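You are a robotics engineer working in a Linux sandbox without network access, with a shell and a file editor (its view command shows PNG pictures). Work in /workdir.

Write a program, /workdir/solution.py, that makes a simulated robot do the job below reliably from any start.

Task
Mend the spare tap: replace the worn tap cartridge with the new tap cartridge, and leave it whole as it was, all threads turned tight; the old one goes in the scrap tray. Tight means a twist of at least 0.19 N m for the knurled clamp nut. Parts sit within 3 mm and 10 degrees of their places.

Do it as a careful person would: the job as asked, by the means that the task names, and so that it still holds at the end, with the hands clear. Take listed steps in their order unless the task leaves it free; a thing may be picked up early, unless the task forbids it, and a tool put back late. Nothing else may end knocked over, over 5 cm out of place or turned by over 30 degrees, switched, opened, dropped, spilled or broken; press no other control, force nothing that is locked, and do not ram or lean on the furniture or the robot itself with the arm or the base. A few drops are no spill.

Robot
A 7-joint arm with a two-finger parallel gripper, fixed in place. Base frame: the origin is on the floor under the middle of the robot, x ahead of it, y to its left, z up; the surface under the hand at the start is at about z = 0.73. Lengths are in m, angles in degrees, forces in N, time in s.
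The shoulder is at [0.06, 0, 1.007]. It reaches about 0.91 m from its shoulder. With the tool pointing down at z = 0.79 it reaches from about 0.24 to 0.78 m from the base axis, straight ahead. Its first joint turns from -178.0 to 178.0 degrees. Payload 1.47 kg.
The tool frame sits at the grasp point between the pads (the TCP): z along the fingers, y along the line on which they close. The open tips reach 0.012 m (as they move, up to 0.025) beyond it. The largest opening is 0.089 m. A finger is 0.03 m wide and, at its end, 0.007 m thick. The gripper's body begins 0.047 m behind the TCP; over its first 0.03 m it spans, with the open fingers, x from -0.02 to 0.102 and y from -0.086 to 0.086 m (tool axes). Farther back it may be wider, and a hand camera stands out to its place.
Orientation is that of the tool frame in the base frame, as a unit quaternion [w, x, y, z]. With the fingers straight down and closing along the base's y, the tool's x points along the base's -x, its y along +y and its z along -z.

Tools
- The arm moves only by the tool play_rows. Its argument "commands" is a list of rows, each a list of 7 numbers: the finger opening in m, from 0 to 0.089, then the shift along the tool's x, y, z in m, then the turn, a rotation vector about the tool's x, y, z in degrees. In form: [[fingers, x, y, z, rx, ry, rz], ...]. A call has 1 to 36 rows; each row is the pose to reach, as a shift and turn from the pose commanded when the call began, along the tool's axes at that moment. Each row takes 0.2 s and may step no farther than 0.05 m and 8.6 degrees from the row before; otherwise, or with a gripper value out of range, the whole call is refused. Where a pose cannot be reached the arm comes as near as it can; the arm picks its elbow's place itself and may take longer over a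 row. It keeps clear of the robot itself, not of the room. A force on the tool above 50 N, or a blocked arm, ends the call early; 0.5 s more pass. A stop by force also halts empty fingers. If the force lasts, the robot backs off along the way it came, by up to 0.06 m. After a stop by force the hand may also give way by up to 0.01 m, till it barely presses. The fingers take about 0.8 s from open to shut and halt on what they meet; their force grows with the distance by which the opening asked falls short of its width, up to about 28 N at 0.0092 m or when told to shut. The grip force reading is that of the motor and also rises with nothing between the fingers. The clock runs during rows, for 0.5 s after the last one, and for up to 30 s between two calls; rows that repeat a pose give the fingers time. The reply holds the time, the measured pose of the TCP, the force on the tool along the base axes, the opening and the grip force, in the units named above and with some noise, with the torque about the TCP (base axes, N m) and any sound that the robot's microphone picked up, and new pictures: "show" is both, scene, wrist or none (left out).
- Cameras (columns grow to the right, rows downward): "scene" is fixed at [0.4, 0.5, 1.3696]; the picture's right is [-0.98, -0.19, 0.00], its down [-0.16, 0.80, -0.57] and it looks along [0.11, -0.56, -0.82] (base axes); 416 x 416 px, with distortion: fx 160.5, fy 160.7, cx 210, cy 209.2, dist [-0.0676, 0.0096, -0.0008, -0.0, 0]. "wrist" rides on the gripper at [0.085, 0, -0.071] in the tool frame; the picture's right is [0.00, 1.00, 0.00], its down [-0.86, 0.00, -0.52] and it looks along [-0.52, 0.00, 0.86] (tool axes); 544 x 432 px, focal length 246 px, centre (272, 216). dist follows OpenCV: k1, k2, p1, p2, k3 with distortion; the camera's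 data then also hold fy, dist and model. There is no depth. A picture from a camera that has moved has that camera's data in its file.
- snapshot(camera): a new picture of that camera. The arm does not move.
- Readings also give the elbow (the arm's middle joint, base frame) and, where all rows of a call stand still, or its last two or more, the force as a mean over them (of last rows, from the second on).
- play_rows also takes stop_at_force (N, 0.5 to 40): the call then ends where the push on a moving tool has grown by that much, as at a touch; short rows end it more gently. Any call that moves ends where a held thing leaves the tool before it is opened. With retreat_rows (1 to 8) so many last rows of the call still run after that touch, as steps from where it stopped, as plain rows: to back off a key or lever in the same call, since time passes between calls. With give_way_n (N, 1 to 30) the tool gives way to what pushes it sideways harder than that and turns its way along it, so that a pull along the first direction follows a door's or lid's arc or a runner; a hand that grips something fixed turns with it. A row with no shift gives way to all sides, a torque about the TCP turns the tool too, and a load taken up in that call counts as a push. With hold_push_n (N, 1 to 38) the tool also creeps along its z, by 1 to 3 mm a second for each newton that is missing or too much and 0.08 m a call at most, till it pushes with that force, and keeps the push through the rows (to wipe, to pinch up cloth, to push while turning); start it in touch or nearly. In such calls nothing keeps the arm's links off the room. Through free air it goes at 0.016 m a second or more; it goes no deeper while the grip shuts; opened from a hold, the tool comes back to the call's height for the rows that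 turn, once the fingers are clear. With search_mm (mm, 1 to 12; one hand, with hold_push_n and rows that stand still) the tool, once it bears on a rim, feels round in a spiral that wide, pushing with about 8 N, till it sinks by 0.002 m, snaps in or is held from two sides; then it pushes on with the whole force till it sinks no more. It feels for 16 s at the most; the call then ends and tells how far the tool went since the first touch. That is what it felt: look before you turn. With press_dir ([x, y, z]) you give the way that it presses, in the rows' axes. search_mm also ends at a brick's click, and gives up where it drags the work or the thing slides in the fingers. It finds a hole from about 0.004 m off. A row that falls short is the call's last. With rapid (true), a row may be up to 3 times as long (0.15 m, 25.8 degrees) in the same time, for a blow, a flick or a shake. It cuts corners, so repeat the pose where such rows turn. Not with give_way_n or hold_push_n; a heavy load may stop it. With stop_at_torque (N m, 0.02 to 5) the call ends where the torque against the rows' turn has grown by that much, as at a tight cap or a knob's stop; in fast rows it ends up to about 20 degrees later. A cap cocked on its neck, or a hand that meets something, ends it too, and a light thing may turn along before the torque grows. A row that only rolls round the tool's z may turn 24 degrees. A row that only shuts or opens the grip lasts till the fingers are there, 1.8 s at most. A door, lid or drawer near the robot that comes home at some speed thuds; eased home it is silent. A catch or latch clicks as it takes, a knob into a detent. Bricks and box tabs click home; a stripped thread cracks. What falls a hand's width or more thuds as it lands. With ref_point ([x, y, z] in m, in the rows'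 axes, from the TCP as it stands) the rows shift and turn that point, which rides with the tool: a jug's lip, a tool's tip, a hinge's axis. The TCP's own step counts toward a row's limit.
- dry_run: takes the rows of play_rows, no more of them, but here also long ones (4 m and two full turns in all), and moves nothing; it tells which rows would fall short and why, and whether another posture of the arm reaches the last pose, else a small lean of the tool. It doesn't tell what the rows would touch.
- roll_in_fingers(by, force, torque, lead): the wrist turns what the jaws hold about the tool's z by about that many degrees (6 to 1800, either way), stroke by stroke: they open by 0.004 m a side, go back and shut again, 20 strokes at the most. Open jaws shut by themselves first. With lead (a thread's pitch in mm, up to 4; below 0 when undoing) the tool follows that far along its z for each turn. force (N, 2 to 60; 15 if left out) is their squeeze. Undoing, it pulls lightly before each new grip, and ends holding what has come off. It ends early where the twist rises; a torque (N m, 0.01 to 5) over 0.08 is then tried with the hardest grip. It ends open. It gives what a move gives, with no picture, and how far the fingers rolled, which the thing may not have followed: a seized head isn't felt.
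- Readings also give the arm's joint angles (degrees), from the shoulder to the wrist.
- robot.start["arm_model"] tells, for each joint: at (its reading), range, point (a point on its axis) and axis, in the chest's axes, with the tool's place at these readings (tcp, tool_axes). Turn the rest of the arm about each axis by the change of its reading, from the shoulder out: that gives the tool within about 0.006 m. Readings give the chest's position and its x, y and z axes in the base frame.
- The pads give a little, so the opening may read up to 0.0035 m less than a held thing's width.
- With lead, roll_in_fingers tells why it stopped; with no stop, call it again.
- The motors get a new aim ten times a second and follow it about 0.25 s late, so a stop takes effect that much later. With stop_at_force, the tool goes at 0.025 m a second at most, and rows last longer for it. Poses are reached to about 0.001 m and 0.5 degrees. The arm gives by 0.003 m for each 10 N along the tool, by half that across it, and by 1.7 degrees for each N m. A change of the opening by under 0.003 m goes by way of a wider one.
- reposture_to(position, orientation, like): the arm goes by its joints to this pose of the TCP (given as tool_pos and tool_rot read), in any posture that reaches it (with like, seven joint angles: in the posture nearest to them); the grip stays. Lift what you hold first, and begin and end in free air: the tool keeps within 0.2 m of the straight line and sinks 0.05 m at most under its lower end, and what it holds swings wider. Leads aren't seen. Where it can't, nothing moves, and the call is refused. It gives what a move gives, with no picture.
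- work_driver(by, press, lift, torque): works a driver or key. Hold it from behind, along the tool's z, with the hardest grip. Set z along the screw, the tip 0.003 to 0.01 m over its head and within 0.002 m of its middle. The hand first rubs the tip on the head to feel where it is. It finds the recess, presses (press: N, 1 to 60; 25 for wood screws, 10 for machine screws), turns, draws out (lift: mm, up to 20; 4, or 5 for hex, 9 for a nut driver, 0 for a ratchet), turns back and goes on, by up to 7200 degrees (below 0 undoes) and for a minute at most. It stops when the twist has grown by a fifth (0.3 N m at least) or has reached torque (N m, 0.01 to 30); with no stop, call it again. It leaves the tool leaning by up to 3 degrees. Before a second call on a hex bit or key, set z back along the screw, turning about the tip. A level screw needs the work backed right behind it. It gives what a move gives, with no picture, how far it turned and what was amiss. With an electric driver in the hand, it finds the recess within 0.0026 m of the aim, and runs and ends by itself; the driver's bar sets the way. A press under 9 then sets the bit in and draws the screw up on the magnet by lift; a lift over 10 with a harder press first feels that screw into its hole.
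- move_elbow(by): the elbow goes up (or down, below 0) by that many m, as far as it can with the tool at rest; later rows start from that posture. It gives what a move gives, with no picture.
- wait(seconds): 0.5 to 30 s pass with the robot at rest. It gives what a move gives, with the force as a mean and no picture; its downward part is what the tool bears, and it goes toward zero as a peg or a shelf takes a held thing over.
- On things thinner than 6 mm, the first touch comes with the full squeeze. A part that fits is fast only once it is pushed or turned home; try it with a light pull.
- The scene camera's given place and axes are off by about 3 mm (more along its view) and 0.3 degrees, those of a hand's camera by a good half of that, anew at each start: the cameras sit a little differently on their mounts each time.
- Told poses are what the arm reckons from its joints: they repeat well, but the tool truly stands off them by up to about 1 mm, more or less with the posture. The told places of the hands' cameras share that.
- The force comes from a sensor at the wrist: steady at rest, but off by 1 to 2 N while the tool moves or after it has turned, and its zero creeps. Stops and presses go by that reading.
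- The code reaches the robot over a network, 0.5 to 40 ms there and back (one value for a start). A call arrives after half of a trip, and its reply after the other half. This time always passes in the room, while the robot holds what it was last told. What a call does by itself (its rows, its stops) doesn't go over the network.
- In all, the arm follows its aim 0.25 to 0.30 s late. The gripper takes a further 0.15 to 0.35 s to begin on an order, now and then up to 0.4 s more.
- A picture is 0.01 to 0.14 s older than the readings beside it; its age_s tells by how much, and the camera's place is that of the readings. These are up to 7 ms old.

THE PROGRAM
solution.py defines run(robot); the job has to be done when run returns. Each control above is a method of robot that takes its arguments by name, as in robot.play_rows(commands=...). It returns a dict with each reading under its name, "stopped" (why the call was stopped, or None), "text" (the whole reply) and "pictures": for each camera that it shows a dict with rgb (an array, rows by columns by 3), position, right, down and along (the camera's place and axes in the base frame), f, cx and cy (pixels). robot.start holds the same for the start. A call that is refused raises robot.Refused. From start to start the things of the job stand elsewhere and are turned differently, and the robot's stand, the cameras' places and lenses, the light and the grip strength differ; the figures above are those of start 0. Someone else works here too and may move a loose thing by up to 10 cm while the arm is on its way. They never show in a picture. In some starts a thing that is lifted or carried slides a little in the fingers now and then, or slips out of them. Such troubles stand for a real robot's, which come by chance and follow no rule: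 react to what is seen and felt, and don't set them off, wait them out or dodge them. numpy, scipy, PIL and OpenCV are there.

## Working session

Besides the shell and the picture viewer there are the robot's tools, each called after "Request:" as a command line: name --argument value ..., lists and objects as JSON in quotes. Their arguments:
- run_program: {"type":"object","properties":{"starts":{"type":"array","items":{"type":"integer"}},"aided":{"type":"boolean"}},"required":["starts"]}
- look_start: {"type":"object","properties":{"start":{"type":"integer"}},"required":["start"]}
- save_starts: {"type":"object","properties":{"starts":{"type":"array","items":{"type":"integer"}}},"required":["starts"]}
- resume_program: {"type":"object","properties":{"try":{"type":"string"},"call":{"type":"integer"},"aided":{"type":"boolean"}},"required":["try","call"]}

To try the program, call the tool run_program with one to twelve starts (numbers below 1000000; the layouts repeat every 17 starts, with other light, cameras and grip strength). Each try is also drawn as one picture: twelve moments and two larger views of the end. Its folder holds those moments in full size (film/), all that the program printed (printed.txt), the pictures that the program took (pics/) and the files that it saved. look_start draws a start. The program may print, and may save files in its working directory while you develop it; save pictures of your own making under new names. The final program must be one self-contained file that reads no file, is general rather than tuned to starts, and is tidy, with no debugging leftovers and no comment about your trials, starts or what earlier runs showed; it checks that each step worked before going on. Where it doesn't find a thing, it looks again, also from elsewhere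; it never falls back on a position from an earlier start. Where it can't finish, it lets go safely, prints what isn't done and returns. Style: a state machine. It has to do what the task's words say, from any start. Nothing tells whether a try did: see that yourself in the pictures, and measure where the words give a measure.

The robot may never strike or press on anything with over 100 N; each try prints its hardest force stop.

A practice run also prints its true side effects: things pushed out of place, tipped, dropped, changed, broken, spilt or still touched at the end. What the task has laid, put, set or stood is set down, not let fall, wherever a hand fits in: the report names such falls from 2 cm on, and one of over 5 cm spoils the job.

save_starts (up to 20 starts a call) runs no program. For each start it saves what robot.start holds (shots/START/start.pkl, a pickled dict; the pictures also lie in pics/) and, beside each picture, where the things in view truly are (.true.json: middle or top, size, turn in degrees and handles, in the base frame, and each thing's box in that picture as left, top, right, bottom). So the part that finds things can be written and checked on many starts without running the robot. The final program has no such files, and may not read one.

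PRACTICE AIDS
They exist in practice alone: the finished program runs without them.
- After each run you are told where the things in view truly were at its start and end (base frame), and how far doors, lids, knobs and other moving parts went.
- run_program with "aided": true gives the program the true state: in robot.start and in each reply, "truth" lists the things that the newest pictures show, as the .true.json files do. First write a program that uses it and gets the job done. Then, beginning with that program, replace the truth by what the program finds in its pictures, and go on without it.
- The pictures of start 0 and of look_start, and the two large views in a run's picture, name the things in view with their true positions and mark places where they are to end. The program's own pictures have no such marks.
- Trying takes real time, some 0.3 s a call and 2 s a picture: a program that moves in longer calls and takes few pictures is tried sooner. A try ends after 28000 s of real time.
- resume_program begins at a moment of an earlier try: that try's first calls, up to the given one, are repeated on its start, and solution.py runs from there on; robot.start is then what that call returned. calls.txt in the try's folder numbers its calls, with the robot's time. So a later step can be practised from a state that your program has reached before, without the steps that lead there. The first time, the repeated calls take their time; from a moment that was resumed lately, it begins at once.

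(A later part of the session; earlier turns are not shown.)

```bash
cd /workdir; cat src/80_job.py
```

```text
# ---------------------------------------------------------------- the job

class State(Enum):
    FIND_TAP = auto()
    MEASURE_TAP = auto()
    MAP_BENCH = auto()
    GRIP_ON_TAP = auto()
    UNSCREW = auto()
    PULL_OFF = auto()
    PUT_ASIDE = auto()
    SCRAP = auto()
    FIND_KEY = auto()
    PICK_UP = auto()
    SEAT = auto()
    TIGHTEN = auto()
    CHECK_SEAT = auto()
    DECIDE = auto()
    RECOVER = auto()
    LOCATE = auto()
    STAND_UP = auto()
    WITHDRAW = auto()
    GIVE_UP = auto()
    END = auto()


class Job:
    """The state machine. Each state is the method of its name and returns the next state."""
    BENCH_GUESS = 0.73
    PATIENCE = 60  # states that one step may take
    TIGHT_ENOUGH = ((2.0, 1), (1.55, 3), (1.25, 12))  # (multiple of the twist asked for, how often it must be read)

    def __init__(self, robot):
        self.arm = Arm(robot)
        self.bench = self.hand = None
        self.steps = ([("take off", part) for part in (HANDLE, COVER, NUT)] + [("scrap", WORN)]
                      + [("fit", part) for part in (NEW, NUT, COVER, HANDLE)])
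        self.mapped = self.key_known = False
        self.last_seen = self.failed_in = None
        self.effort = self.troubles = 0

    def run(self):
        state = State.FIND_TAP
        while state is not State.END:
            self.effort += 1
            if self.effort + 2 * self.troubles > self.PATIENCE:
                state = State.GIVE_UP
            try:
                state = getattr(self, state.name.lower())()
            except (Trouble, ValueError, self.arm.robot.Refused) as trouble:
                print(f"{state.name}: {trouble}")
                state = self.after_trouble(state, trouble)

    def after_trouble(self, state, trouble):
        if isinstance(trouble, Slipped):
            self.hand.held = self.arm.held_width = None
            self.last_seen = self.arm.pose.p
        self.failed_in = state
        self.troubles += 10 if isinstance(trouble, Lost) else 1
        return State.END if state is State.GIVE_UP else State.RECOVER

    @property
    def task(self):
        return self.steps[0][0]

    @property
    def part(self):
        return self.steps[0][1]

    def step_done(self):
        self.steps.pop(0)
        self.effort = self.troubles = 0
        return State.DECIDE

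    def place_tap(self, handle):
        self.bench = Bench(handle.shifted(-UP * HANDLE.seat))
        self.hand = Hand(self.arm, self.bench)

    # Finding things

    def find_tap(self):
        arm, top = self.arm, self.BENCH_GUESS + TAP_HEIGHT
        arm.shift(UP * max(0.0, top + 0.2 - arm.aim.p[2]), 0.03)
        arm.grip(WIDE)
        for radius, azimuths in ((0.4, range(-10, 91, 20)), (0.44, range(110, -91, -20))):
            views = []
            for azimuth in azimuths:
                place = at_height(arm.linkage.shoulder + radius * heading(azimuth), top + 0.22)
                arm.reposture(Pose(place, tool_turn(azimuth - 35)))
                views.append(arm.look())
            dots = [view.on_level(pair, top) - UP * HANDLE.height for view in views for pair in view.dot_pairs()]
            guesses = [Pose((red + blue) / 2, turn(z=bearing(red - blue) + 90)) for red, blue in dots]
            grid = level_grid(arm.linkage.shoulder, 0.75, [top - HANDLE.height / 2], 0.008)
            for place in likely_places(HANDLE, views, grid, 2):
                guesses += [resting(HANDLE, R, place) for R in attitudes(HANDLE)]
            guesses = [pose for pose in guesses if len(showing(HANDLE, pose, views)) > 1]
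            score, handle = best_fit(HANDLE, views, guesses, LEVEL)
            if score > LIKELY:
                self.place_tap(handle)
                return State.MEASURE_TAP
        raise Trouble("the tap is not seen")

    def measure_tap(self):
        """Fixes the tap's axis and heading by sight, and its height by touch."""
        self.arm.reposture(self.hand.over(at_height(self.arm.pose.p, self.bench.z), 0, 0.36))
        views = self.hand.look_around(self.bench.tap.p, TAP_HEIGHT + 0.09)
        score, handle = best_fit(HANDLE, views, [self.bench.seat(HANDLE)], LEVEL)
        if score < FAINT:
            raise Trouble("the handle is not where it seemed to be")
        self.place_tap(handle)
        self.hand.travel(Pose(handle.p + UP * 0.075, self.arm.aim.R))
        excess = self.hand.top_on_tap(HANDLE)
        if excess is None:
            raise Trouble("the handle is not felt where it was seen")
        self.arm.grip(WIDE)
        views += self.hand.look_around(self.bench.tap.p, TAP_HEIGHT + 0.035)
        self.arm.mount, handle = calibrate(views, handle.shifted(UP * excess))
        self.place_tap(handle)
        return State.MAP_BENCH

    def sweep(self, sides, lean, opening):
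        """A row of views along the bench."""
        tap, linkage, views = self.bench.tap, self.arm.linkage, []
        self.arm.grip(opening)
        for side in sides:
            point = tap.apply(np.array([0.07, side, 0.32]))
            azimuth, radius = linkage.azimuth(point), np.clip(flat_distance(point, linkage.shoulder), 0.33, 0.6)
            yaw = azimuth + min(wrap(tap.yaw + 170 - azimuth), -30)
            place = at_height(linkage.shoulder + radius * heading(azimuth), point[2])
            self.hand.travel(Pose(place, tool_turn(yaw, lean)))
            views.append(self.arm.look())
        return views

    def map_bench(self):
        tap, sides = self.bench.tap, np.linspace(-0.15, 0.5, 11)
        rows = [self.sweep(sides, 10, WIDE), self.sweep(sides[::-1] + 0.03, -10, 0.0)]
        views = sum(rows, [])
        for shape in (NEW, TRAY):
            score, pose = self.hand.search(shape, views, tap.p, 0.6, False)
            if score > LIKELY:
                self.bench.things[shape] = pose
        self.bench.chart(rows)
        for shape in (NEW, TRAY):
            if shape not in self.bench.things:
                self.hand.look_along_bench(shape)
        self.mapped = True
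        return State.DECIDE

    def decide(self):
        """Chooses what to do for the current step from where its part is."""
        if not self.steps:
            return State.WITHDRAW
        part, pose = self.part, self.bench.things.get(self.part)
        if pose is None:
            return State.LOCATE
        self.last_seen = pose.p
        if pose.p[2] > self.bench.z + 0.07:
            return State.GRIP_ON_TAP
        if self.task == "scrap" and self.bench.in_tray(part, pose):
            return self.step_done()
        if not self.bench.stands(pose):
            return State.STAND_UP
        if self.task == "take off" and not self.bench.in_tray(part, pose):
            return self.step_done()
        return State.FIND_KEY if part is NEW and not self.key_known else State.PICK_UP

    # Taking the tap apart

    def grip_on_tap(self):
        part, pose = self.part, self.bench.things[self.part]
        if part.round:
            tool = self.hand.over(pose.p, STROKE / 2 if part is NUT else 0, part.grip[0])
        else:
            grips = [pose @ Pose(UP * part.grip[0], tool_turn(yaw)) for yaw in (0, 180)]
            tool = min(grips, key=self.arm.linkage.strain)
        self.arm.grip(part.grip[1] + SPARE + (0.02 if self.troubles else 0))
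        self.hand.travel(tool.shifted(UP * 0.04))
        self.hand.reach_down(tool)
        self.hand.close_on(part, pose, part.grip[1])
        return State.UNSCREW if part is NUT else State.PULL_OFF

    def regrip(self, roll, place):
        """Lets go of the nut, rolls the wrist to this angle and grips it again with the TCP at a place."""
        pose = self.hand.let_go(0.012)
        self.arm.shift(place - self.arm.aim.p)
        self.arm.roll(roll - self.arm.joints[6], 20)
        self.hand.close_on(NUT, pose, NUT.grip[1])

    def unscrew(self):
        """Turns the nut up stroke by stroke, with a light pull after each."""
        first = self.arm.pose.p
        for stroke in range(1, 2 * THREAD_TURNS * 360 // int(STROKE)):
            self.arm.roll(-STROKE, 8, PITCH * STROKE / 360, stop_at_torque=1.5 if stroke == 1 else 0.3)
            height = self.arm.pose.p[2]
            if not self.arm.feel(UP * 0.008, 9, 0.0008) and self.arm.pose.p[2] > height + 0.003:
                return State.PULL_OFF
            self.regrip(STROKE / 2, first + UP * PITCH * min(stroke * STROKE / 360, THREAD_TURNS))
        raise Trouble("the clamp nut does not come off its thread")

    def pull_off(self):
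        if self.arm.feel(UP * (self.part.entry + 0.004), 18):
            raise Trouble(f"the {self.part.name} does not come off")
        self.hand.back_off()
        return State.SCRAP if self.task == "scrap" else State.PUT_ASIDE

    def confirm_resting(self, pose, floor):
        """Rises from a part that was just set down and sees that it has stayed there."""
        part, self.key_known, self.last_seen = self.part, False, pose.p
        self.arm.shift(UP * 0.045)
        R = turn(z=pose.yaw) if pose.tilt < 45 else pose.R
        seen = self.hand.still_there(part, resting(part, R, pose.apply(part.middle), floor), self.arm.look())
        if seen is None:
            return State.LOCATE
        self.bench.things[part] = seen
        return State.DECIDE

    def put_aside(self):
        spot, yaw = self.hand.free_place()
        self.hand.set_down(spot, tool_turn(yaw))
        return self.confirm_resting(self.hand.let_go(), self.bench.z)

    def scrap(self):
        hand, things, lean = self.hand, self.bench.things, tool_angles(self.arm.aim.R)[1]
        if TRAY not in things:
            hand.look_along_bench(TRAY)
        spot, yaw = hand.find_place(self.bench.tray_spots, (lean, 0))
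        try:
            hand.last_look(TRAY, things[TRAY], self.arm.look())
        except Trouble:
            hand.look_for(TRAY, spot)
            return State.SCRAP
        hand.set_down(spot, tool_turn(yaw, lean))
        return self.confirm_resting(hand.let_go(), self.bench.z + TRAY_FLOOR)

    # Putting it together

    def find_key(self):
        pose = self.bench.things[NEW]
        self.arm.grip(0.06)
        views = self.hand.look_around(pose.p, 0.115)
        score, pose = best_fit(NEW, views, [pose], SLIDING)
        if score < LIKELY:
            return State.LOCATE
        yaw = key_direction(pose, views)
        if yaw is None:
            yaw = key_direction(pose, self.hand.look_around(pose.p, 0.115, (-150, -60, 60)))
        if yaw is None:
            return State.STAND_UP
        self.bench.things[NEW], self.key_known = Pose(pose.p, turn(z=yaw)), True
        return State.PICK_UP

    def pick_up(self):
        part, pose, hand = self.part, self.bench.things[self.part], self.hand
        grip = hand.top_grip(part, pose, self.task == "fit")
        if grip is None:
            return State.STAND_UP
        self.arm.grip(part.grip[1] + SPARE)
        hand.travel((pose @ grip).shifted(UP * 0.045))
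        views = [self.arm.look()]
        seen = hand.last_look(part, pose, views[0])
        self.arm.follow([(seen @ grip).shifted(UP * 0.04)])
        hand.reach_down(seen @ grip)
        views.append(self.arm.look())
        hand.close_on(part, refine(part, seen, views, sliding(part, seen)), part.grip[1])
        hand.in_hand.p[1] = 0.0
        hand.back_off()
        return {"fit": State.SEAT, "scrap": State.SCRAP, "take off": State.PUT_ASIDE}[self.task]

    def seat(self):
        part, arm, hand = self.part, self.arm, self.hand
        seat = self.bench.seat(part).shifted(UP * PITCH * THREAD_TURNS * (part is NUT))
        if part is NUT:
            R = hand.over(seat.p, -STROKE / 2, 0).R
        else:
            R = tool_turn(tool_angles(seat.R @ hand.in_hand.R.T)[0])
        tool = Pose(seat.p - R @ hand.in_hand.p, R)

        def excess():
            return arm.pose.p[2] - tool.p[2]

        hand.travel(hand.lowest_clear(tool, self.bench.obstacles()))
        if not arm.feel(UP * (part.entry + 0.006 - excess()), 3, 0.004):
            arm.centre_on(tool.p)
            arm.feel(UP * -(excess() + 0.004), 4)
        if excess() > 0.003:
            arm.play(np.zeros((5, 6)), hold_push_n=6, search_mm=4)
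        for twist in (10, -20, 35, -50):
            if part is NEW and excess() > 0.011:
                arm.roll(twist, 1.5, hold_push_n=4, stop_at_torque=0.1)
        if excess() > 0.011:
            raise Trouble(f"the {part.name} does not go home")
        if part is NUT:
            if excess() > 0.003:
                arm.centre_on(tool.p)
            return State.TIGHTEN
        arm.feel(UP * -0.008, 9, 0.001)
        hand.let_go()
        return State.CHECK_SEAT

    def tighten(self):
        """Runs the nut down stroke by stroke, slowly near the end, till it resists."""
        arm, turned = self.arm, 0.0
        while turned < 2 * THREAD_TURNS * 360:
            yaw = arm.pose.yaw
            if turned == 0:
                resists = arm.roll(STROKE, 8, hold_push_n=5, stop_at_torque=0.22)
            elif turned < THREAD_TURNS * 360 - STROKE - 60:
                resists = arm.roll(STROKE, 8, -PITCH * STROKE / 360, stop_at_torque=0.2)
            else:
                resists = any(arm.roll(STROKE / 2, 3.1, -PITCH * STROKE / 720, stop_at_torque=0.17) for _ in range(2))
            turned += (yaw - arm.pose.yaw + 10) % 360 - 9
            place = self.bench.seat(NUT).p + UP * (NUT.grip[0] + PITCH * max(0.0, THREAD_TURNS - turned / 360))
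            self.regrip(-STROKE / 2, place)
            if resists and self.nip_up():
                self.hand.let_go()
                return State.CHECK_SEAT
            if resists:
                turned += 30
                self.regrip(-STROKE / 2, place)
        raise Trouble("the clamp nut does not take its thread")

    def nip_up(self):
        """Turns by small steps; returns whether the twist has passed what tight means by a good margin."""
        self.arm.rest()
        zero, twists = self.arm.twist, []
        if not self.arm.roll(30, 1.0, stop_at_torque=TIGHT):
            return False
        for _ in range(20):
            self.arm.roll(1.2, 1.2)
            twists.append(self.arm.twist - zero)
            if any(sum(twist > margin * TIGHT for twist in twists) >= count for margin, count in self.TIGHT_ENOUGH):
                print(f"The clamp nut is tight: it took {twists[-1]:.2f} N m.")
                return True
        return False

    def check_seat(self):
        part = self.part
        excess = self.hand.top_on_tap(part)
        if excess is None or excess < -0.003:
            return State.LOCATE
        seat = self.bench.things[part] = self.bench.seat(part).shifted(UP * excess)
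        if excess > 0.0018:
            raise Trouble(f"the {part.name} stands {excess / MM:.1f} mm proud")
        if part is HANDLE:
            self.arm.grip(WIDE)
            score, seen = best_fit(part, [self.arm.look()], [seat], SLIDING)
            if score > LIKELY and abs(wrap(seen.yaw - seat.yaw)) > 6:
                raise Trouble("the handle sits askew")
        return self.step_done()

    def withdraw(self):
        self.hand.travel(Pose(self.bench.tap.apply(np.array([0.1, 0, 0.33])), self.arm.aim.R))
        print("The tap is mended and the worn cartridge is in the scrap tray.")
        return State.END

    # When something has gone wrong

    def recover(self):
        self.arm.rest(2.0)
        if not self.mapped:
            return State.FIND_TAP
        if self.hand.held and self.failed_in in (State.UNSCREW, State.PULL_OFF, State.TIGHTEN, State.RECOVER):
            self.hand.abandon()
        self.hand.back_off()
        if self.hand.held:
            return State.STAND_UP
        self.failed_in = None
        return State.LOCATE if self.steps else State.WITHDRAW

    def locate(self):
        """Finds a part that is not where it was: on the bench nearby, back on the tap, or farther off."""
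        part, hand, self.key_known = self.part, self.hand, False
        if not hand.look_for(part, self.last_seen):
            hand.travel(hand.over(self.bench.tap.p, 0, TAP_HEIGHT + 0.07))
            excess = hand.top_on_tap(part, 0.035)
            if excess is not None and excess > -0.003:
                self.bench.things[part] = self.bench.seat(part).shifted(UP * excess)
            else:
                hand.back_off()
                hand.look_along_bench(part)
        return State.DECIDE

    def stand_up(self):
        """Takes a part that has fallen over, or stands awkwardly, and stands it on a free spot."""
        part, hand = self.part, self.hand
        if not hand.held and not hand.pinch(part, self.bench.things[part]):
            hand.coax(part, self.bench.things[part])
            return State.LOCATE
        if part is WORN and self.failed_in is not State.SCRAP:
            return State.SCRAP
        self.failed_in, self.last_seen = None, hand.put_right().p
        self.arm.shift(UP * 0.045)
        return State.LOCATE

    def give_up(self):
        print("Not done: " + "; ".join(f"{task} the {part.name}" for task, part in self.steps))
        if self.hand and self.hand.held:
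            self.hand.abandon()
        above = self.arm.pose.shifted(UP * max(0.0, self.BENCH_GUESS + TAP_HEIGHT + 0.09 - self.arm.pose.p[2]))
        self.arm.follow([self.arm.linkage.within_reach(above)], 0.005, stop_at_force=20)
        return State.END


def run(robot):
    Job(robot).run()
```

```bash
cd /workdir; cat src/70_skills.py
```

```text
# ---------------------------------------------------------------- skills

SURE, LIKELY, FAINT = 0.42, 0.25, 0.15  # agreement of a pose with the pictures
SPARE = 0.022  # how much wider than a part the fingers open
LEANS = (-32.0, 58.0)  # how far the hand can lean with its finger tips at the bench
STROKE = 220.0  # how far the wrist rolls for each grip on the nut
CRAMPED = 12.0  # awkwardness of a pose in which the hand may graze something


def cheapest(options, extra, limit=CRAMPED):
    """Of (cost, option) pairs, the option that costs least with its extra cost; None if none is under the limit."""
    best = None
    for cost, option in sorted(options, key=lambda pair: pair[0]):
        if cost > limit - 0.05:
            break
        cost += extra(option, limit - cost)
        if cost < limit:
            best, limit = option, cost
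    return best


def quarters_left(part, in_hand, lean):
    """The lean at which to set a pinched part down next, and the quarter turns then left till it stands."""
    axis = DOWN @ in_hand.R[:, 2]
    upright, middle = -np.degrees(np.arctan2(axis[0], axis[2])), np.mean(LEANS)
    if part is HANDLE:  # its lever has to pass over the top
        sense = np.sign((tool_turn(0, upright - 90) @ in_hand.R)[2, 0])
        upright = lean + sense * (135 + wrap(sense * (upright - lean) - 135))
    else:
        upright = middle + wrap(upright - middle)
    if abs(upright - middle) < 46 + part.settles:
        return upright - np.clip(upright, -part.settles, part.settles) * (abs(upright) > 20), 0
    left = round((upright - middle) / 94)  # rather a little more lean than one more turn
    return upright - 90 * left, left


class Hand:
    """What the hand can do at the bench: travel, look, grip and set down."""

    def __init__(self, arm, bench):
        self.arm, self.bench = arm, bench
        self.held = self.in_hand = self.pinched = self.doubted = None
        self.balked = []  # poses in which a grip has failed
        self.misses = 0  # since the last good grip

    # Moving about

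    def clearance(self, tool, obstacles, opening=None):
        hand = hand_shape(round(self.arm.width if opening is None else opening, 3))
        gaps = [self.bench.gap(hand, tool, obstacles)]
        if self.held:
            gaps.append(self.bench.gap(self.held, tool @ self.in_hand, obstacles))
        return min(gaps)

    def crowding(self, tool, obstacles, opening, rises=(0, 0.025, 0.05)):
        """0 for a pose with room to spare, above it too; CRAMPED where the hand would touch."""
        gap = min(self.clearance(tool.shifted(UP * rise), obstacles, opening) for rise in rises)
        return np.interp(gap, [-0.01, 0, 0.002, 0.006, 0.014, 0.022], [5 * CRAMPED, CRAMPED, 6, 1.6, 0.4, 0])

    def drawbacks(self, tools, obstacles, opening):
        """The costs of some poses, the quickest to work out first."""
        linkage = self.arm.linkage
        for tool in tools:
            too_far = flat_distance(linkage.within_reach(tool).p, tool.p) > 0.03
            if too_far or self.bench.past_wall(tool.apply(hand_shape(round(opening, 3)).points)):
                yield np.inf
            for other in self.balked:
                alike = ramp(flat_distance(tool.p, other.p), 0.03, 0.01) * ramp(np.sum(tool.R * other.R), 2.7, 2.95)
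                yield CRAMPED * alike
        rough = []
        for tool in tools:
            rough.append(self.crowding(tool, obstacles[::11], opening, [0]))
            yield rough[-1]
        for tool, counted in zip(tools, rough):
            yield self.crowding(tool, obstacles, opening) - counted
            strain = linkage.strain(tool)
            yield strain
            yield max(0.0, linkage.strain(tool.shifted(UP * 0.06)) - strain)
            if tool.tilt < 170:
                forearm = linkage.forearm(tool)
                if min(cKDTree(forearm).query(obstacles)[0].min(), forearm[:, 2].min() - self.bench.z) < 0.075:
                    yield np.inf

    def awkwardness(self, tools, obstacles, opening, limit):
        """The whole cost of some poses; infinite once it passes the limit."""
        total = 0.0
        for cost in self.drawbacks(tools, obstacles, opening):
            total += cost
            if total > limit:
                return np.inf
        return total

    def lowest_clear(self, tool, obstacles, margin=0.018):
        """The pose, drawn off the wall and raised till the hand and what it holds are clear of everything."""
        points = tool.apply(hand_shape(round(self.arm.width, 3)).points)
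        if self.held:
            points = np.r_[points, (tool @ self.in_hand).apply(self.held.points)]
        tool = tool.shifted(UP * max(0.0, self.bench.z + margin - points[:, 2].min())
                            + self.bench.tap.R[:, 0] * self.bench.past_wall(points))
        while self.clearance(tool, obstacles) < margin:
            tool = self.arm.linkage.within_reach(tool.shifted(UP * 0.01))
        return tool

    def travel(self, goal):
        """Goes to a pose, over whatever stands in the way."""
        self.arm.raise_elbow()
        way, obstacles = self.arm.way_to(goal), self.bench.obstacles()
        floor = min(way[0].p[2], goal.p[2])
        way[1:-1] = [Pose(at_height(pose.p, floor), pose.R) for pose in way[1:-1]]
        way = [self.lowest_clear(pose, obstacles) for pose in way]
        apart = abs(np.subtract.outer(np.arange(len(way)), np.arange(len(way))))
        heights = (np.array([pose.p[2] for pose in way]) - 0.03 * np.maximum(apart - 1, 0)).max(axis=1)
        path = [self.arm.linkage.within_reach(Pose(at_height(pose.p, z), pose.R)) for pose, z in zip(way, heights)]
        self.arm.follow(path + [goal], 0.014 if self.held else 0.03)

    def over(self, point, roll, height):
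        """The fingers pointing down over a point, with the wrist's last joint near roll."""
        return Pose(point + UP * height, tool_turn(self.arm.linkage.azimuth(point) - 180 - roll))

    def way_out(self, tool, obstacles):
        """The nearest pose from which the held part can be lifted: it may lie under something, such as the spout."""
        def hindrance(aside, _):
            path = [0.3 * aside, 0.6 * aside] + [aside + UP * rise for rise in np.arange(0, 0.08, 0.01)]
            return sum(max(0.0, 4 - self.clearance(tool.shifted(by), obstacles) / MM) for by in path)

        asides = [(20 * far, far * heading(self.bench.tap.yaw + angle))
                  for far in np.arange(0, 0.1, 0.01) for angle in range(0, 360, 30)]
        return tool.shifted(cheapest(asides, hindrance, np.inf))

    def back_off(self):
        """Rises gently clear of what is near."""
        tool, obstacles = self.arm.pose.shifted(UP * 0.003), self.bench.obstacles()
        path = [tool]
        if self.held and (tool @ self.in_hand).apply(self.held.points)[:, 2].min() < self.bench.z + 0.04:
            path.append(self.way_out(tool, obstacles))
        if self.arm.follow(path + [self.lowest_clear(path[-1].shifted(UP * 0.007), obstacles)], 0.005,
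                           stop_at_force=20):
            raise Trouble("the hand was stopped as it rose")

    # Looking

    def look_around(self, point, height, rolls=(-120, 0, 120)):
        """Pictures of a place from all round."""
        views, linkage = [], self.arm.linkage
        for roll in sorted(rolls, reverse=bool(self.arm.joints[6] > 0)):
            tool = linkage.within_reach(self.over(point, roll, height + 0.06)).shifted(UP * -0.06)
            tool = self.lowest_clear(tool, self.bench.obstacles(), 0.025)
            if linkage.solve(tool) is not None:
                self.travel(tool)
                views.append(self.arm.look())
        return views

    def candidates(self, shape, views, middle, radius, fallen=True):
        """(agreement, pose) of the fits of a thing that stands or lies on the bench, the best first."""
        floor = self.bench.z
        grid = level_grid(middle, radius, [floor + 0.016])
        fits = [best_fit(shape, views, [resting(shape, R, place, floor) for R in attitudes(shape, fallen)], SLIDING)
                for place in likely_places(shape, views, grid[self.bench.uncovered[self.bench.cell(grid)]], 4)]
        fits = [(score, pose) for score, pose in (self.bench.discounted(shape, *fit) for fit in fits)
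                if score > SURE or (score > FAINT and not self.bench.cluttered(shape, pose))]
        return sorted(fits, key=lambda fit: -fit[0])

    def search(self, *arguments):
        return next(iter(self.candidates(*arguments)), (0.0, None))

    def find_again(self, shape, views):
        """(agreement, pose) of a standing thing: where it was or, if it has been moved, near there."""
        pose = self.bench.things[shape]
        fit = best_fit(shape, views, [pose], SLIDING)
        return fit if fit[0] > SURE else max(fit, self.search(shape, views, pose.p, 0.14, False), key=lambda f: f[0])

    def track(self, views):
        """Notes things near the hand that the pictures show to have been moved; returns whether there were any."""
        changed = False
        for shape, pose in list(self.bench.things.items()):
            if shape is not TAP and self.bench.stands(pose) and flat_distance(pose.p, self.arm.pose.p) < 0.25:
                score, found = self.find_again(shape, views)
                if score > SURE and flat_distance(found.p, pose.p) > 0.006:
                    self.bench.note(shape, found)
                    changed = True
        return changed

    def inspect(self, shape, place):
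        """The pose of a thing near a place, from a close look all round; None if it is not there."""
        views = self.look_around(at_height(place, self.bench.z), 0.115)
        self.track(views)
        score, pose = self.search(shape, views, place, 0.12)
        if shape.rests and (score < SURE or self.bench.gap(shape, pose, self.bench.obstacles(shape)) < 0.004):
            heights = self.bench.z + np.array([0.016, 0.028, 0.04])
            places = likely_places(shape, views, level_grid(place, 0.05, heights), 2)
            guesses = [resting(shape, R, middle) for middle in places for R in attitudes(shape, True, True)]
            rival, leaning = self.bench.discounted(shape, *best_fit(shape, views, guesses, LOOSE, self.bench.z))
            if rival > 1.12 * score:
                score, pose = rival, leaning
        if score < LIKELY:
            return None
        return right_way_round(shape, pose, views) if shape.holes else pose

    def look_for(self, shape, middle):
        """Looks for a thing on the bench around a place; returns whether it was found."""
        self.bench.things.pop(shape, None)
        if not self.held:
            self.arm.grip(WIDE)
        views = self.look_around(at_height(middle, self.bench.z), 0.24)
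        self.track(views)
        for _, guess in self.candidates(shape, views, middle, 0.3)[:2]:
            pose = self.inspect(shape, guess.apply(shape.middle))
            if pose:
                self.bench.note(shape, pose)
                return True
        return False

    def look_along_bench(self, shape):
        middles = self.bench.tap.apply(np.array([[0.02, side, 0] for side in (0.15, -0.12, 0.38)]))
        if not any(self.look_for(shape, middle) for middle in middles):
            raise Lost(f"the {shape.name} is nowhere to be seen")

    def still_there(self, shape, pose, view):
        """A thing's pose as one close view shows it; None if it is not where it should be."""
        score, seen = best_fit(shape, [view], [pose], sliding(shape, pose))
        there = score > FAINT and flat_distance(seen.apply(shape.middle), pose.apply(shape.middle)) < 0.006
        return seen if there else None

    def last_look(self, shape, pose, view):
        """As still_there; glare can hide a thing from one side, so a place found twice from all round is trusted."""
        seen = self.still_there(shape, pose, view)
        if seen is None and self.doubted is not None and flat_distance(self.doubted, pose.p) < 0.004:
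            seen = pose
        self.doubted = None if seen else pose.p
        if seen is None:
            raise Trouble(f"the {shape.name} is no longer where it was seen")
        return seen

    # Gripping

    def balk(self, tool, why):
        """Notes a pose that is not to be tried again; returns the trouble to raise."""
        self.balked.append(tool)
        self.misses += 1
        return Trouble(why)

    def close_on(self, shape, pose, width):
        """Shuts the fingers on a part; they centre it between them."""
        self.arm.grip(0.0)
        if abs(self.arm.width - width) > 0.0045:
            self.arm.grip(width + SPARE)
            raise self.balk(self.arm.pose, f"the fingers missed the {shape.name}")
        self.arm.held_width, self.misses = self.arm.width, 0
        self.held, self.in_hand, self.pinched = shape, self.arm.pose.inverse() @ pose, None
        self.bench.things.pop(shape, None)

    def let_go(self, spare=SPARE):
        """Opens the fingers; returns where the part stands."""
        pose = self.bench.things[self.held] = self.arm.pose @ self.in_hand
        self.bench.headings[self.held] = pose.yaw
        self.held = None
        self.arm.grip(self.arm.width + spare)
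        return pose

    def abandon(self):
        """Lowers the held part onto whatever is under it and lets go."""
        self.arm.feel(UP * (self.bench.z - self.arm.pose.p[2]), 3, 0.004)
        self.let_go()

    def reach_down(self, tool, leeway=0.004):
        """Lowers the open fingers round a part; they may stop short by the leeway."""
        self.arm.centre_on(tool.p)
        if self.arm.feel(UP * (tool.p[2] - self.arm.pose.p[2]), 4, 0.004):
            if self.arm.pose.p[2] > tool.p[2] + leeway:
                raise self.balk(tool, "the fingers met something on the way down")
            self.arm.shift(UP * MM)

    def catching(self, tool, obstacles, width, opening):
        """The cost of a grip whose fingers, as they shut, would catch something else along with the part."""
        gap = min(self.clearance(tool, obstacles, between) for between in (width, (width + opening) / 2))
        return np.interp(gap, [-MM, MM, 3 * MM], [3 * CRAMPED, 2, 0])

    def top_grip(self, part, pose, fitting):
        """The easiest grip from above on a standing part, in the part's frame; None if there is no room."""
        if part.round:
            yaws = tool_angles(self.arm.aim.R)[0] - pose.yaw + np.arange(0, 360, 15)
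        else:
            yaws = (0, 180, -15, 15, 165, 195) if part is HANDLE else (0, 90, 180, 270)
        obstacles, seat, width = self.bench.obstacles(part), self.bench.seat(part), part.grip[1]

        def extra(grip, limit):
            later = self.arm.linkage.strain(seat @ grip) if fitting and part is not NUT else 0.0
            return (later + self.catching(pose @ grip, obstacles, width, width + SPARE)
                    + self.awkwardness([pose @ grip], obstacles, width + SPARE, limit))

        return cheapest([(0.0, Pose(UP * part.grip[0], tool_turn(yaw))) for yaw in yaws], extra)

    def pads_at(self, point, R, width):
        """The pose with the ends of the pads on either side of a point, but off the bench."""
        tool = Pose(point - R[:, 2] * (tip_reach(width) - 0.005), R)
        lowest = tool.apply(np.concatenate(gripper_blocks(width)[:2]))[:, 2].min()
        return tool.shifted(UP * max(0.0, self.bench.z + 0.0015 - lowest))

    def pinch_options(self, part, pose):
        """(cost, (tool, pinch, opening)) of the grips on a part as it lies; those that can stand it up are cheap."""
        for pinch in part.pinches:
            point, lines, width = pinch
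            for line in np.r_[lines, np.negative(lines)] @ pose.R.T:
                cant = np.degrees(np.arcsin(np.clip(line[2], -1, 1)))
                for lean in (*LEANS, -16, 0, 14, 28, 43) * int(abs(cant) < (16 if lines is ACROSS else 40)):
                    R = turn(z=bearing(line) - 90) @ turn(x=cant) @ tool_turn(0, lean)
                    tool = self.pads_at(pose.apply(np.array(point)), R, width)
                    cost = abs(lean) / 200 + abs(cant) / 15
                    if part is not WORN and pose.tilt > 30:
                        later, left = (0, 0) if lines is ALONG else quarters_left(part, tool.inverse() @ pose, lean)
                        cost += abs(later) / 100 + abs(left) if pinch[0] == part.pinches[0][0] else 4.5
                    for spare in (SPARE, 0.01):
                        yield cost + (lines is ALONG) + 0.5 * (spare < SPARE), (tool, pinch, min(width + spare, WIDE))

    def pinch(self, part, pose):
        """Grips a part with the ends of the pads, however it lies; returns whether there was room for that."""
        obstacles, own = self.bench.obstacles(part), pose.apply(part.skin)

        def extra(option, limit):
            tool, (_, _, width), opening = option
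            if min(self.clearance(tool.shifted(UP * rise), own, opening) for rise in (0, 0.015)) < 0.001:
                return np.inf
            cost = self.awkwardness([tool], obstacles, opening, limit)
            return cost if cost > limit else cost + self.catching(tool, obstacles, width, opening)

        choice = cheapest(self.pinch_options(part, pose), extra, 2 * CRAMPED)
        if choice is None or self.misses > 1:
            return False
        tool, pinch, opening = choice
        self.arm.grip(opening)
        self.travel(tool.shifted(UP * 0.05))
        view = self.arm.look()
        if showing(part, pose, [view]):
            self.last_look(part, pose, view)
        self.reach_down(tool, 0.007)
        self.close_on(part, pose, pinch[2])
        self.pinched = pinch
        self.back_off()
        return True

    def coax(self, part, pose):
        """Draws a part that is hemmed in a little towards the open bench, with the shut finger tips on top of it."""
        bench, obstacles = self.bench, self.bench.obstacles(part)
        top = at_height(pose.apply(part.middle), pose.apply(part.pieces[0])[:, 2].max())

        def room(by):
            gaps = [bench.gap(part, pose.shifted(k * by), obstacles) for k in (0.3, 1, 2)]
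            reach = flat_distance(top + by, self.arm.linkage.shoulder)
            return sum(gaps) + 3 * min(bench.to_edge[bench.cell(top + by)], 0.04) - max(reach, 0.6)

        def extra(tool, limit):
            return self.awkwardness([tool, tool.shifted(aside)], obstacles, 0.0, limit)

        aside = max((0.022 * heading(angle) for angle in range(0, 360, 15)), key=room)
        turns = [(abs(np.sin(np.radians(off))) + abs(lean) / 20, tool_turn(bearing(aside) + off, lean))
                 for off in range(0, 360, 15) for lean in (0, -20, 20, 40)]
        tool = cheapest([(cost, Pose(top - R[:, 2] * tip_reach(0), R)) for cost, R in turns], extra, 4 * CRAMPED)
        if tool is None:
            raise Trouble(f"there is no room to get at the {part.name}")
        self.arm.grip(0.0)
        self.travel(tool.shifted(UP * 0.03))
        self.arm.feel(UP * (bench.z - self.arm.pose.p[2]))
        self.arm.shift(UP * -MM)
        self.arm.feel(aside, 10, 0.001)
        self.misses = 0
        self.back_off()

    def placing(self, spot, R):
        """The pose, turned by R, in which the held part rests on a spot."""
        points = (Pose(np.zeros(3), R) @ self.in_hand).apply(self.held.points)
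        return Pose(spot - at_height((points.min(axis=0) + points.max(axis=0)) / 2, points[:, 2].min()), R)

    def best_place(self, spots, slants):
        """(spot, yaw) where the held part can be set down, in easy reach, with the hand at each (lean, cant)."""
        obstacles, now = self.bench.obstacles(), tool_angles(self.arm.aim.R)[0]
        options = [(cost + ramp(flat_distance(spot, self.arm.linkage.shoulder), 0.55, 0.7) + abs(change) / 2000,
                    (spot, now + change)) for cost, spot in spots for change in range(-160, 181, 20)]

        def extra(option, limit):
            tools = [self.placing(option[0], tool_turn(option[1], *slant)) for slant in slants]
            return self.awkwardness(tools, obstacles, min(self.arm.width + SPARE, WIDE), limit)

        choice = cheapest(options, extra)
        if choice is None:
            raise Trouble(f"there is no room to put the {self.held.name} down")
        return choice

    def find_place(self, spots, *slants):
        """Hovers over the best of some spots, and chooses again if things there turn out to have been moved."""
        for _ in range(3):
            spot, yaw = self.best_place(spots(), slants)
            self.travel(self.placing(spot, tool_turn(yaw, *slants[0])).shifted(UP * 0.04))
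            if not self.track([self.arm.look()]):
                return spot, yaw
        raise Trouble("the things on the bench do not stay where they are seen")

    def free_place(self, *slants):
        """(spot, yaw) of a bare place near the hand, from which the held part can be picked up again."""
        near = self.arm.pose.p
        return self.find_place(lambda: self.bench.free_spots(near), *slants, (0, 0))

    def set_down(self, spot, R):
        """Carries the held part to a spot and lowers it till it rests; the touch tells how far it has slid."""
        tool = self.placing(spot, R)
        self.travel(tool.shifted(UP * 0.025))
        touched = self.arm.feel(UP * (self.bench.z - self.arm.pose.p[2]))
        early = self.arm.pose.p[2] - tool.p[2]
        self.in_hand = self.in_hand.shifted(R.T @ UP * -early)
        if not touched or early > 0.016:
            self.bench.clutter = np.r_[self.bench.clutter, [spot]]
            raise Trouble(f"the {self.held.name} did not come to rest where it should")

    def put_right(self):
        """Puts the held part on a free spot: on its foot if the grip allows, or else as it is held."""
        part, (_, lean, cant) = self.held, tool_angles(self.arm.pose.R)
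        if self.pinched is HANDLE.pinches[1]:
            return self.tip_over()
        held_across = abs(self.in_hand.R[1, 2]) < 0.3
        if held_across and (self.pinched is part.pinches[0] or quarters_left(part, self.in_hand, lean)[1] == 0):
            return self.upend()
        spot, yaw = self.free_place((lean, cant))
        self.set_down(spot, tool_turn(yaw, lean, cant))
        return self.let_go(0.012)

    def upend(self):
        """Stands the pinched part on its foot, a quarter turn at a time, never quite letting it free."""
        part, (middle, _, width) = self.held, self.held.pinches[0]
        while True:
            lean, left = quarters_left(part, self.in_hand, tool_angles(self.arm.pose.R)[1])
            leans = [lean, LEANS[left < 0]] if left else [lean]
            spot, yaw = self.free_place(*[(angle, 0) for angle in leans])
            self.set_down(spot, tool_turn(yaw, lean))
            if not left:
                return self.let_go()
            pose = self.let_go(0.008)
            pivot = pose.apply(np.array(middle))
            swing = [self.pads_at(pivot, tool_turn(yaw, angle), width) for angle in np.linspace(*leans, 19)]
            if self.arm.follow([tool.shifted(UP * 0.002) for tool in swing], stop_at_force=12):
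                raise self.balk(swing[-1], "the hand met something while it leaned over")
            self.close_on(part, pose, width)
            self.pinched = part.pinches[0]

    def tip_over(self):
        """Sets a handle that was pinched on its side down well past its balance, so that it settles upright."""
        cant = max((-58, 58), key=lambda angle: (tool_turn(0, 0, angle) @ self.in_hand.R)[2, 2])
        lean = min(range(-30, 60, 5), key=lambda angle: abs((tool_turn(0, angle, cant) @ self.in_hand.R)[2, 0]))
        spot, yaw = self.free_place((lean, cant))
        self.set_down(spot, tool_turn(yaw, lean, cant))
        pose = self.let_go(0.016)
        self.arm.shift(-0.04 * self.arm.aim.R[:, 2], 0.003)
        return pose

    def top_on_tap(self, part, leeway=0.012):
        """Feels how far over its seated height a part's top is; None if it is not on the tap."""
        opening = 0.022 if part.holes else 0.0
        top = self.bench.seat(part).p + UP * (part.height + tip_reach(opening))
        if self.arm.pose.p[2] < top[2] + leeway:
            self.arm.shift(UP * (top[2] + leeway - self.arm.aim.p[2]))
        self.arm.grip(opening)
        if not self.arm.feel(top + UP * leeway - self.arm.aim.p, 2.5, 0.004):
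            if not self.arm.feel(UP * -(leeway + 0.02), 2.5, 0.001):
                return None
        excess = self.arm.pose.p[2] - top[2]
        self.arm.shift(UP * 0.012)
        return excess
```

```bash
cd /workdir; cat src/50_map.py; cat dev/hooks.py; cat dev/drops.py; cat dev/fake.py; cat dev/build
```

```text
# ---------------------------------------------------------------- the bench and what stands on it

def texture(view):
    """A picture's fine detail, scaled to about the same strength everywhere, and that strength."""
    light = np.log(view.rgb.mean(axis=2) + 0.2)
    detail = (light - cv2.GaussianBlur(light, (0, 0), 2.5)) * view.clear
    return detail / np.sqrt(cv2.blur(detail ** 2, (9, 9)).clip(0) + 0.008 ** 2), abs(detail)


def stereo_points(view, neighbours, low, high):
    """Where the detail of a view lies, found by matching it with other views level by level."""
    detail, strength = texture(view)
    rows, columns = np.nonzero(strength[::2, ::2] > 0.015)
    pixels = 2 * np.stack([columns, rows], axis=1)
    corners = view.centre + np.array([[-90, -90], [90, -90], [90, 90], [-90, 90]])
    levels = view.camera.p[2] - 1 / np.linspace(*1 / (view.camera.p[2] - np.array([low, high])), 110)
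    match = np.zeros((len(levels), len(pixels)), np.float32)
    for other in neighbours:
        theirs = texture(other)[0]
        for i, z in enumerate(levels):
            their_corners = other.project(view.on_level(corners, z))
            warp = cv2.getPerspectiveTransform(np.float32(their_corners), np.float32(corners))
            product = detail * cv2.warpPerspective(theirs, warp, detail.shape[::-1])
            match[i] += cv2.blur(product, (11, 11))[2 * rows, 2 * columns] / len(neighbours)
    best = match.argmax(axis=0)
    rival = np.where(abs(np.arange(len(levels))[:, None] - best) > 4, match, 0).max(axis=0)
    sure = (match.max(axis=0) > np.maximum(0.6, rival + 0.15)) & (best > 0) & (best < len(levels) - 1)
    return view.on_level(pixels[sure], levels[best[sure]])


def standing_points(views, bench_z):
    """Points of what stands on the bench, from a row of views; each is borne out by a second view."""
    clouds = [stereo_points(view, (before, after), bench_z - 0.04, bench_z + 0.29)
              for before, view, after in zip(views, views[1:], views[2:])]
    kept = []
    for i, cloud in enumerate(clouds):
        others = cKDTree(np.concatenate(clouds[:i] + clouds[i + 1:]))
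        kept.append(cloud[others.query(cloud, 4, distance_upper_bound=0.01)[0][:, -1] < 0.01])
    return np.concatenate(kept)


def sloping_face(points, frame):
    """The largest unbroken group of points that lie on a leaflet facing along a frame's x, and where its foot is."""
    local = frame.inverse().apply(points)
    feet = local[:, 0] + LEAFLET_SLOPE * local[:, 2]
    counts, bins = np.histogram(feet, np.arange(-0.5, 0.3, 0.002))
    foot = bins[ndimage.gaussian_filter1d(counts.astype(float), 1.5).argmax()] + 0.001
    on_face = np.array([i for i in np.argsort(local[:, 1]) if abs(feet[i] - foot) < 0.005], int)
    group = max(np.split(on_face, 1 + np.flatnonzero(np.diff(local[on_face, 1]) > 0.12)), key=len)
    return local[group], foot, frame


def find_leaflets(points, tap, middle):
    """Poses of the leaflets. Only their print shows, so each is placed by the end nearer to the middle of the views."""
    points, poses = thinned(points[points[:, 2] > tap.p[2] + 0.03], 0.006), []
    frames = [Pose(tap.p, turn(z=tap.yaw + yaw)) for yaw in range(-40, 41)]
    while len(poses) < 4:
        face, foot, frame = max((sloping_face(points, frame) for frame in frames), key=lambda found: len(found[0]))
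        if len(face) < 50 or np.ptp(face[:, 2]) < 0.09:
            break
        ends = face[[2, -3], 1] + np.array([1, -1]) * LEAFLET.width / 2
        side = ends[np.argmin(abs(face[[2, -3], 1] - frame.inverse().apply(middle)[1]))]
        poses.append(frame @ Pose(np.array([foot, side, 0])))
        points = points[outside_by(LEAFLET.solids, poses[-1].inverse().apply(points)) > 0.012]
    return poses


class Bench:
    """The bench around the tap: where it is bare, what stands on it, and where the job's things are."""
    CELL = 0.01
    CORNER = np.array([-0.45, -0.7])  # of the mapped area, in the tap's frame
    SIZE = (90, 150)

    def __init__(self, tap):
        self.tap, self.z = tap, float(tap.p[2])
        self.things = {TAP: tap, **{part: self.seat(part) for part in (WORN, NUT, COVER, HANDLE)}}
        self.headings = {}  # in which the parts were last let go: that of a round one cannot be seen
        self.clutter, self.leaflets = np.zeros((0, 3)), []
        cells = np.moveaxis(np.indices(self.SIZE), 0, -1) * self.CELL + self.CORNER
        self.cells = tap.apply(np.dstack([cells, np.zeros(self.SIZE)]))
        self.to_edge, self.uncovered = np.zeros(self.SIZE), np.ones(self.SIZE, bool)
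        self.wall = -0.16  # how far behind the tap the room is known to reach

    def seat(self, part):
        return self.tap.shifted(UP * part.seat)

    def stands(self, pose):
        """Whether a thing at this pose is upright on the bare bench."""
        return pose.tilt < 1 and abs(pose.p[2] - self.z) < 0.002

    def cell(self, points):
        index = np.round((self.tap.inverse().apply(points)[..., :2] - self.CORNER) / self.CELL).astype(int)
        return tuple(np.clip(index, 0, np.array(self.SIZE) - 1).T)

    def find_edges(self, views):
        """Follows the white top from the tap, which stands square on it, to its front edge and its ends."""
        white = sum(sample(view.colour("white"), view.project(self.cells)) for view in views)
        seen = sum(sample(view.clear, view.project(self.cells)) for view in views)
        white = ndimage.binary_opening(white > 0.7 * seen + 0.3, iterations=2)
        labels, _ = ndimage.label(white)
        x, y, _ = np.moveaxis(self.tap.inverse().apply(self.cells), -1, 0)
        top = np.isin(labels, labels[white & (np.hypot(x, y) < 0.12)])
        if not top.any():
            raise Trouble("no bare bench is seen around the tap")
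        front = np.median((x * top).max(axis=0)[top.any(axis=0) & (abs(y[0]) < 0.3)])
        strip = (x[:, 0] > 0) & (x[:, 0] < front)
        left, right = np.median((y * top)[strip].min(axis=1)), (y * white)[strip].max()
        self.to_edge = np.min([front - x, y - left, right - y], axis=0) + self.CELL / 2

    def chart(self, rows):
        """Finds the bench's edges and the things on it that are not the job's, from rows of views."""
        views = sum(rows, [])
        self.find_edges(views)
        points = np.concatenate([standing_points(row, self.z) for row in rows])
        points = points[points[:, 2] - self.z > np.where(self.to_edge[self.cell(points)] > 0.03, 0.012, 0.05)]
        for shape, pose in self.things.items():
            points = points[outside_by(shape.solids, pose.inverse().apply(points)) > 0.022]
        self.leaflets = find_leaflets(points, self.tap, np.mean([view.tool.p for view in views], axis=0))
        self.uncovered = self.to_edge > -0.02
        for pose in self.leaflets:
            points = points[outside_by(LEAFLET.solids, pose.inverse().apply(points)) > 0.012]
            local = pose.inverse().apply(self.cells)
            self.uncovered &= (local[..., 0] > -0.01) | (abs(local[..., 1]) > LEAFLET.width / 2 - 0.03)
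        heights = np.zeros(self.SIZE)
        np.maximum.at(heights, self.cell(points), points[:, 2] - self.z)
        heights = ndimage.grey_closing(heights, size=(3, 5))
        self.clutter = np.concatenate([(self.cells + (heights - below)[..., None] * UP)[heights > below]
                                       for below in np.arange(0, 0.3, 0.015)])
        self.wall = min(self.wall, self.tap.inverse().apply(self.known_points())[:, 0].min() + 0.015)

    def past_wall(self, points):
        """How far points reach behind the rearmost thing on the bench, where a wall may stand."""
        return max(0.0, self.wall - self.tap.inverse().apply(points)[:, 0].min())

    def known_points(self, without=None):
        known = list(self.things.items()) + [(LEAFLET, pose) for pose in self.leaflets]
        return np.concatenate([pose.apply(shape.skin) for shape, pose in known if shape is not without])

    def obstacles(self, without=None):
        return np.r_[self.clutter, self.known_points(without)]

    def gap(self, shape, pose, obstacles):
        """How near a shape comes to the obstacles, up to 0.03."""
        local = pose.inverse().apply(obstacles)
        for axis, (low, high) in enumerate(zip(*shape.bounds)):
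            local = local[(local[:, axis] > low - 0.03) & (local[:, axis] < high + 0.03)]
        return float(outside_by(shape.solids, local).min(initial=0.03))

    def cluttered(self, shape, pose):
        """Whether a thing at this pose would be in the middle of something else that was seen on the bench."""
        return np.sum(outside_by(shape.solids, pose.inverse().apply(self.clutter)) < -0.004) > 2

    def discounted(self, shape, score, pose):
        """A fit, which counts for less if it lies inside the tap: the tap's own colours may have made it."""
        if pose and outside_by(TAP.solids, (self.tap.inverse() @ pose).apply(shape.middle[None]))[0] < 0:
            score *= 0.6
        return score, pose

    def note(self, shape, pose):
        """Records where a thing was found. What had been mapped in that very place was the thing itself."""
        if self.cluttered(shape, pose):
            self.clutter = self.clutter[outside_by(shape.solids, pose.inverse().apply(self.clutter)) > 0.02]
        if shape.round and self.stands(pose):
            pose = Pose(pose.p, turn(z=self.headings.get(shape, self.tap.yaw)))
        self.things[shape] = pose

    def free_spots(self, near):
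        """(cost, place) of bare places around the tap; it is cheap to be near a point and far from edges and things."""
        spots = self.cells[self.uncovered & (self.to_edge > 0.04) & (np.indices(self.SIZE).sum(axis=0) % 2 == 0)]
        room = cKDTree(self.obstacles()[:, :2]).query(spots[:, :2])[0]
        costs = (4 * np.linalg.norm(spots[:, :2] - near[:2], axis=1) + 1.5 * ramp(room, 0.05, 0.03)
                 + np.interp(self.to_edge[self.cell(spots)], [0.04, 0.06, 0.12], [1.5, 0.45, 0]))
        usable = (room > 0.03) & (np.linalg.norm(spots - self.tap.p, axis=1) < 0.38)
        return list(zip(costs[usable], spots[usable]))

    def tray_spots(self):
        """(cost, place) of places in the tray; its middle is cheapest."""
        spots = box(range(-30, 31, 15), range(-20, 21, 10), [TRAY_FLOOR / MM])
        return list(zip(40 * np.linalg.norm(spots[:, :2], axis=1), self.things[TRAY].apply(spots)))

    def in_tray(self, shape, pose):
        if TRAY not in self.things:
            return False
        local = (self.things[TRAY].inverse() @ pose).apply(shape.points)
        return bool(np.all(abs(local[:, :2]) < TRAY.points[:, :2].max(axis=0)) and local[:, 2].min() < 0.012)


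# ================= development hooks
import pickle as _pk, time as _tm, sys as _sys
np.set_printoptions(precision=4, suppress=True, linewidth=220)
def LOG(*a):
    with open('log.txt','a') as f: print(*a,file=f)
DROPS=(0,range(8))
class Spy:
    def __init__(s,robot):
        s._r=robot; s.start=robot.start; s.Refused=robot.Refused; s.last=robot.start; s.n=0; s.truth={}; s.alltruth={}; s.arm=None; s.state=''
        g=np.random.default_rng(int(robot.start['pictures']['wrist']['rgb'].sum()) if robot.start.get('pictures') else 0)
        s.drops={int(k):g.uniform(.15,.9) for k in g.choice(DROPS[1],DROPS[0],replace=False)}
    def __getattr__(s,name):
        f=getattr(s._r,name)
        def call(**kw):
            who=[]; fr=_sys._getframe(1)
            while fr and fr.f_code.co_name!='run':
                if isinstance(fr.f_locals.get('self'),Arm): s.arm=fr.f_locals['self']
                if fr.f_code.co_name not in('play','follow','shift'): who.append(fr.f_code.co_name)
                fr=fr.f_back
            if s.n>=1100: raise RuntimeError('too many calls')
            step=8-len(JOB.steps) if s.n else 0
            if name=='play_rows' and step in s.drops and JOB.hand and JOB.hand.held and who[0]=='travel' and s.state in('put_aside','scrap','seat'):
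                rows=kw['commands']; k=max(1,int(len(rows)*s.drops.pop(step))); f(commands=rows[:k]); z=[0.0]*6
                f(commands=[[min(.088,s.arm.width+.012)]+z]); r=f(commands=[[0.0]+z]); s.n+=3
                r['stopped']='what was held left the tool'; LOG('      DROP')
            else: r=f(**kw); s.n+=1
            if name=='snapshot':
                rr={**s.last,'truth':None,**r,'mount':np.r_[s.arm.mount.p,turn_vector(s.arm.mount.R)]}; rr.pop('arm_model',None)
                _pk.dump(rr,open(f'v{s.n:03d}.pkl','wb')); s.truth={x['name']:x for x in r.get('truth') or []}; s.alltruth.update(s.truth)
                LOG(s.n,'/'.join(who[::-1]),'PIC')
            elif 'tool_pos' in r:
                s.last=r; q=r['tool_rot']; e=tool_angles(Rotation.from_quat([*q[1:],q[0]]).as_matrix())
                extra=[l.replace("the force on the tool changed by as much as was asked","TOUCH").split('; the commanded')[0] for l in r['text'].split('\n') if not l.startswith(('time_s','tool_pos','tool_rot','contact_force','wrist_torque','grip_width','finger_force','joint angles','elbow','chest','joints allow','stops so','mean force'))]
                LOG(s.n,'/'.join(who[::-1]),'t%.0f'%r['time_s'],'%.1f %.1f %.1f'%tuple(np.array(r['tool_pos'])*1e3),'a %.0f %.0f %.0f'%tuple(e),'F %.1f %.1f %.1f'%tuple(r['contact_force']),'T',r['wrist_torque'][2],'w%.1f'%(r['grip_width']*1e3),'J',*[int(x) for x in r['joint angles'][2:]],*extra)
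            return r
        return call
TN={'handle':'tap handle','cover':'tap cover','clamp nut':'knurled clamp nut','worn cartridge':'worn tap cartridge','new cartridge':'tap cartridge','scrap tray':'scrap tray'}
def _centre(S,P):
    c=(S.points.max(0)+S.points.min(0))/2
    return P.apply(c+([0.0017,0,0] if 'cartridge' in S.name and P.tilt<5 else 0))
def _desc(S,P):
    if P is None: return 'None'
    t=SPY.truth.get(TN.get(S.name)); c=_centre(S,P)
    o='%s %.1f %.1f %.1f yaw %.0f tilt %.0f'%(S.name,*c*1e3,P.yaw,P.tilt)
    if t: o+=' | err %.1f %.1f %.1f yaw %.0f truetilt %.0f'%(*(c-t['centre'])*1e3,wrap(P.yaw-t['yaw']+90),t['tilt'])
    return o
_bf=best_fit
def best_fit(S,views,starts,free,*a):
    t=_tm.process_time(); r=_bf(S,views,starts,free,*a); LOG('      fit %.2f'%r[0],_desc(S,r[1]),'free',int(sum(free)),'%.1fs'%(_tm.process_time()-t)); return r
_fl=find_leaflets
def find_leaflets(P,T,m):
    r=_fl(P,T,m); o=''; np.save('cloud.npy',P)
    for L in r:
        c=L.apply(np.array([-0.1,0,0])); xs=[x for k,x in SPY.alltruth.items() if 'leaflet' in k and flat_distance(x['centre'],c)<0.3]
        if xs: x=xs[0]; e=turn(z=x['yaw']-90).T@(c-x['centre']); o+=' | %s %.0f %.0f yaw %.0f'%(x['name'][:4],e[0]*1e3,e[1]*1e3,wrap(L.yaw-x['yaw']+90))
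        else: o+=' | ? %s'%T.inverse().apply(c)
    LOG('      leaflets',o); return r
_cal=calibrate
def calibrate(v,h):
    m,p=_cal(v,h); LOG('      mount',m.p*1e3,turn_vector(m.R),_desc(HANDLE,p)); return m,p
_kd=key_direction
def key_direction(P,v):
    y=_kd(P,v); LOG('      key',y if y is None else _desc(NEW,Pose(P.p,turn(z=y)))); return y
def _wrap_state(name):
    f=getattr(Job,name)
    def g(self):
        LOG('==',name.upper(),self.steps[0][1].name if self.steps else '','call',SPY.n,'cpu %.0f'%_tm.process_time()); SPY.state=name
        if self.bench is not None: _pk.dump(dict(state=name,n=SPY.n,steps=len(self.steps),mount=self.arm.mount.__dict__,tap=self.bench.tap.__dict__,things={k.name:v.__dict__ for k,v in self.bench.things.items()},clutter=self.bench.clutter,wall=self.bench.wall,leaflets=[p.__dict__ for p in self.bench.leaflets],to_edge=self.bench.to_edge,uncovered=self.bench.uncovered),open('bench.pkl','wb'))
        try: return f(self)
        except Exception as e: LOG('!!',type(e).__name__,e); raise
    g.__code__=g.__code__.replace(co_name='run'); setattr(Job,name,g)
for _s in State:
    if _s is not State.END: _wrap_state(_s.name.lower())
def run(robot):
    global SPY,JOB
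    SPY=Spy(robot); JOB=Job(SPY); SPY.arm=JOB.arm; JOB.run()
DROPS=(2,range(8))
from common import *
class FakeRobot:
    def __init__(s,f=None):
        s.start=pickle.load(open('/workdir/shots/0/start.pkl','rb'))
        if f: s.start={**s.start,**pickle.load(open(f,'rb'))}
class Got(Exception): pass
def fake(d):
    arm=Arm(FakeRobot(sorted(glob.glob(d+'/v*.pkl'))[-1])); B=loadbench(d); H=Hand(arm,B)
    arm.grip=lambda o:setattr(arm,'width',o)
    def tr(g): raise Got(g)
    H.travel=tr
    return H
#!/bin/bash
cd /workdir; cat src/*.py "$@" > solution.py; python -c "import solution"
```

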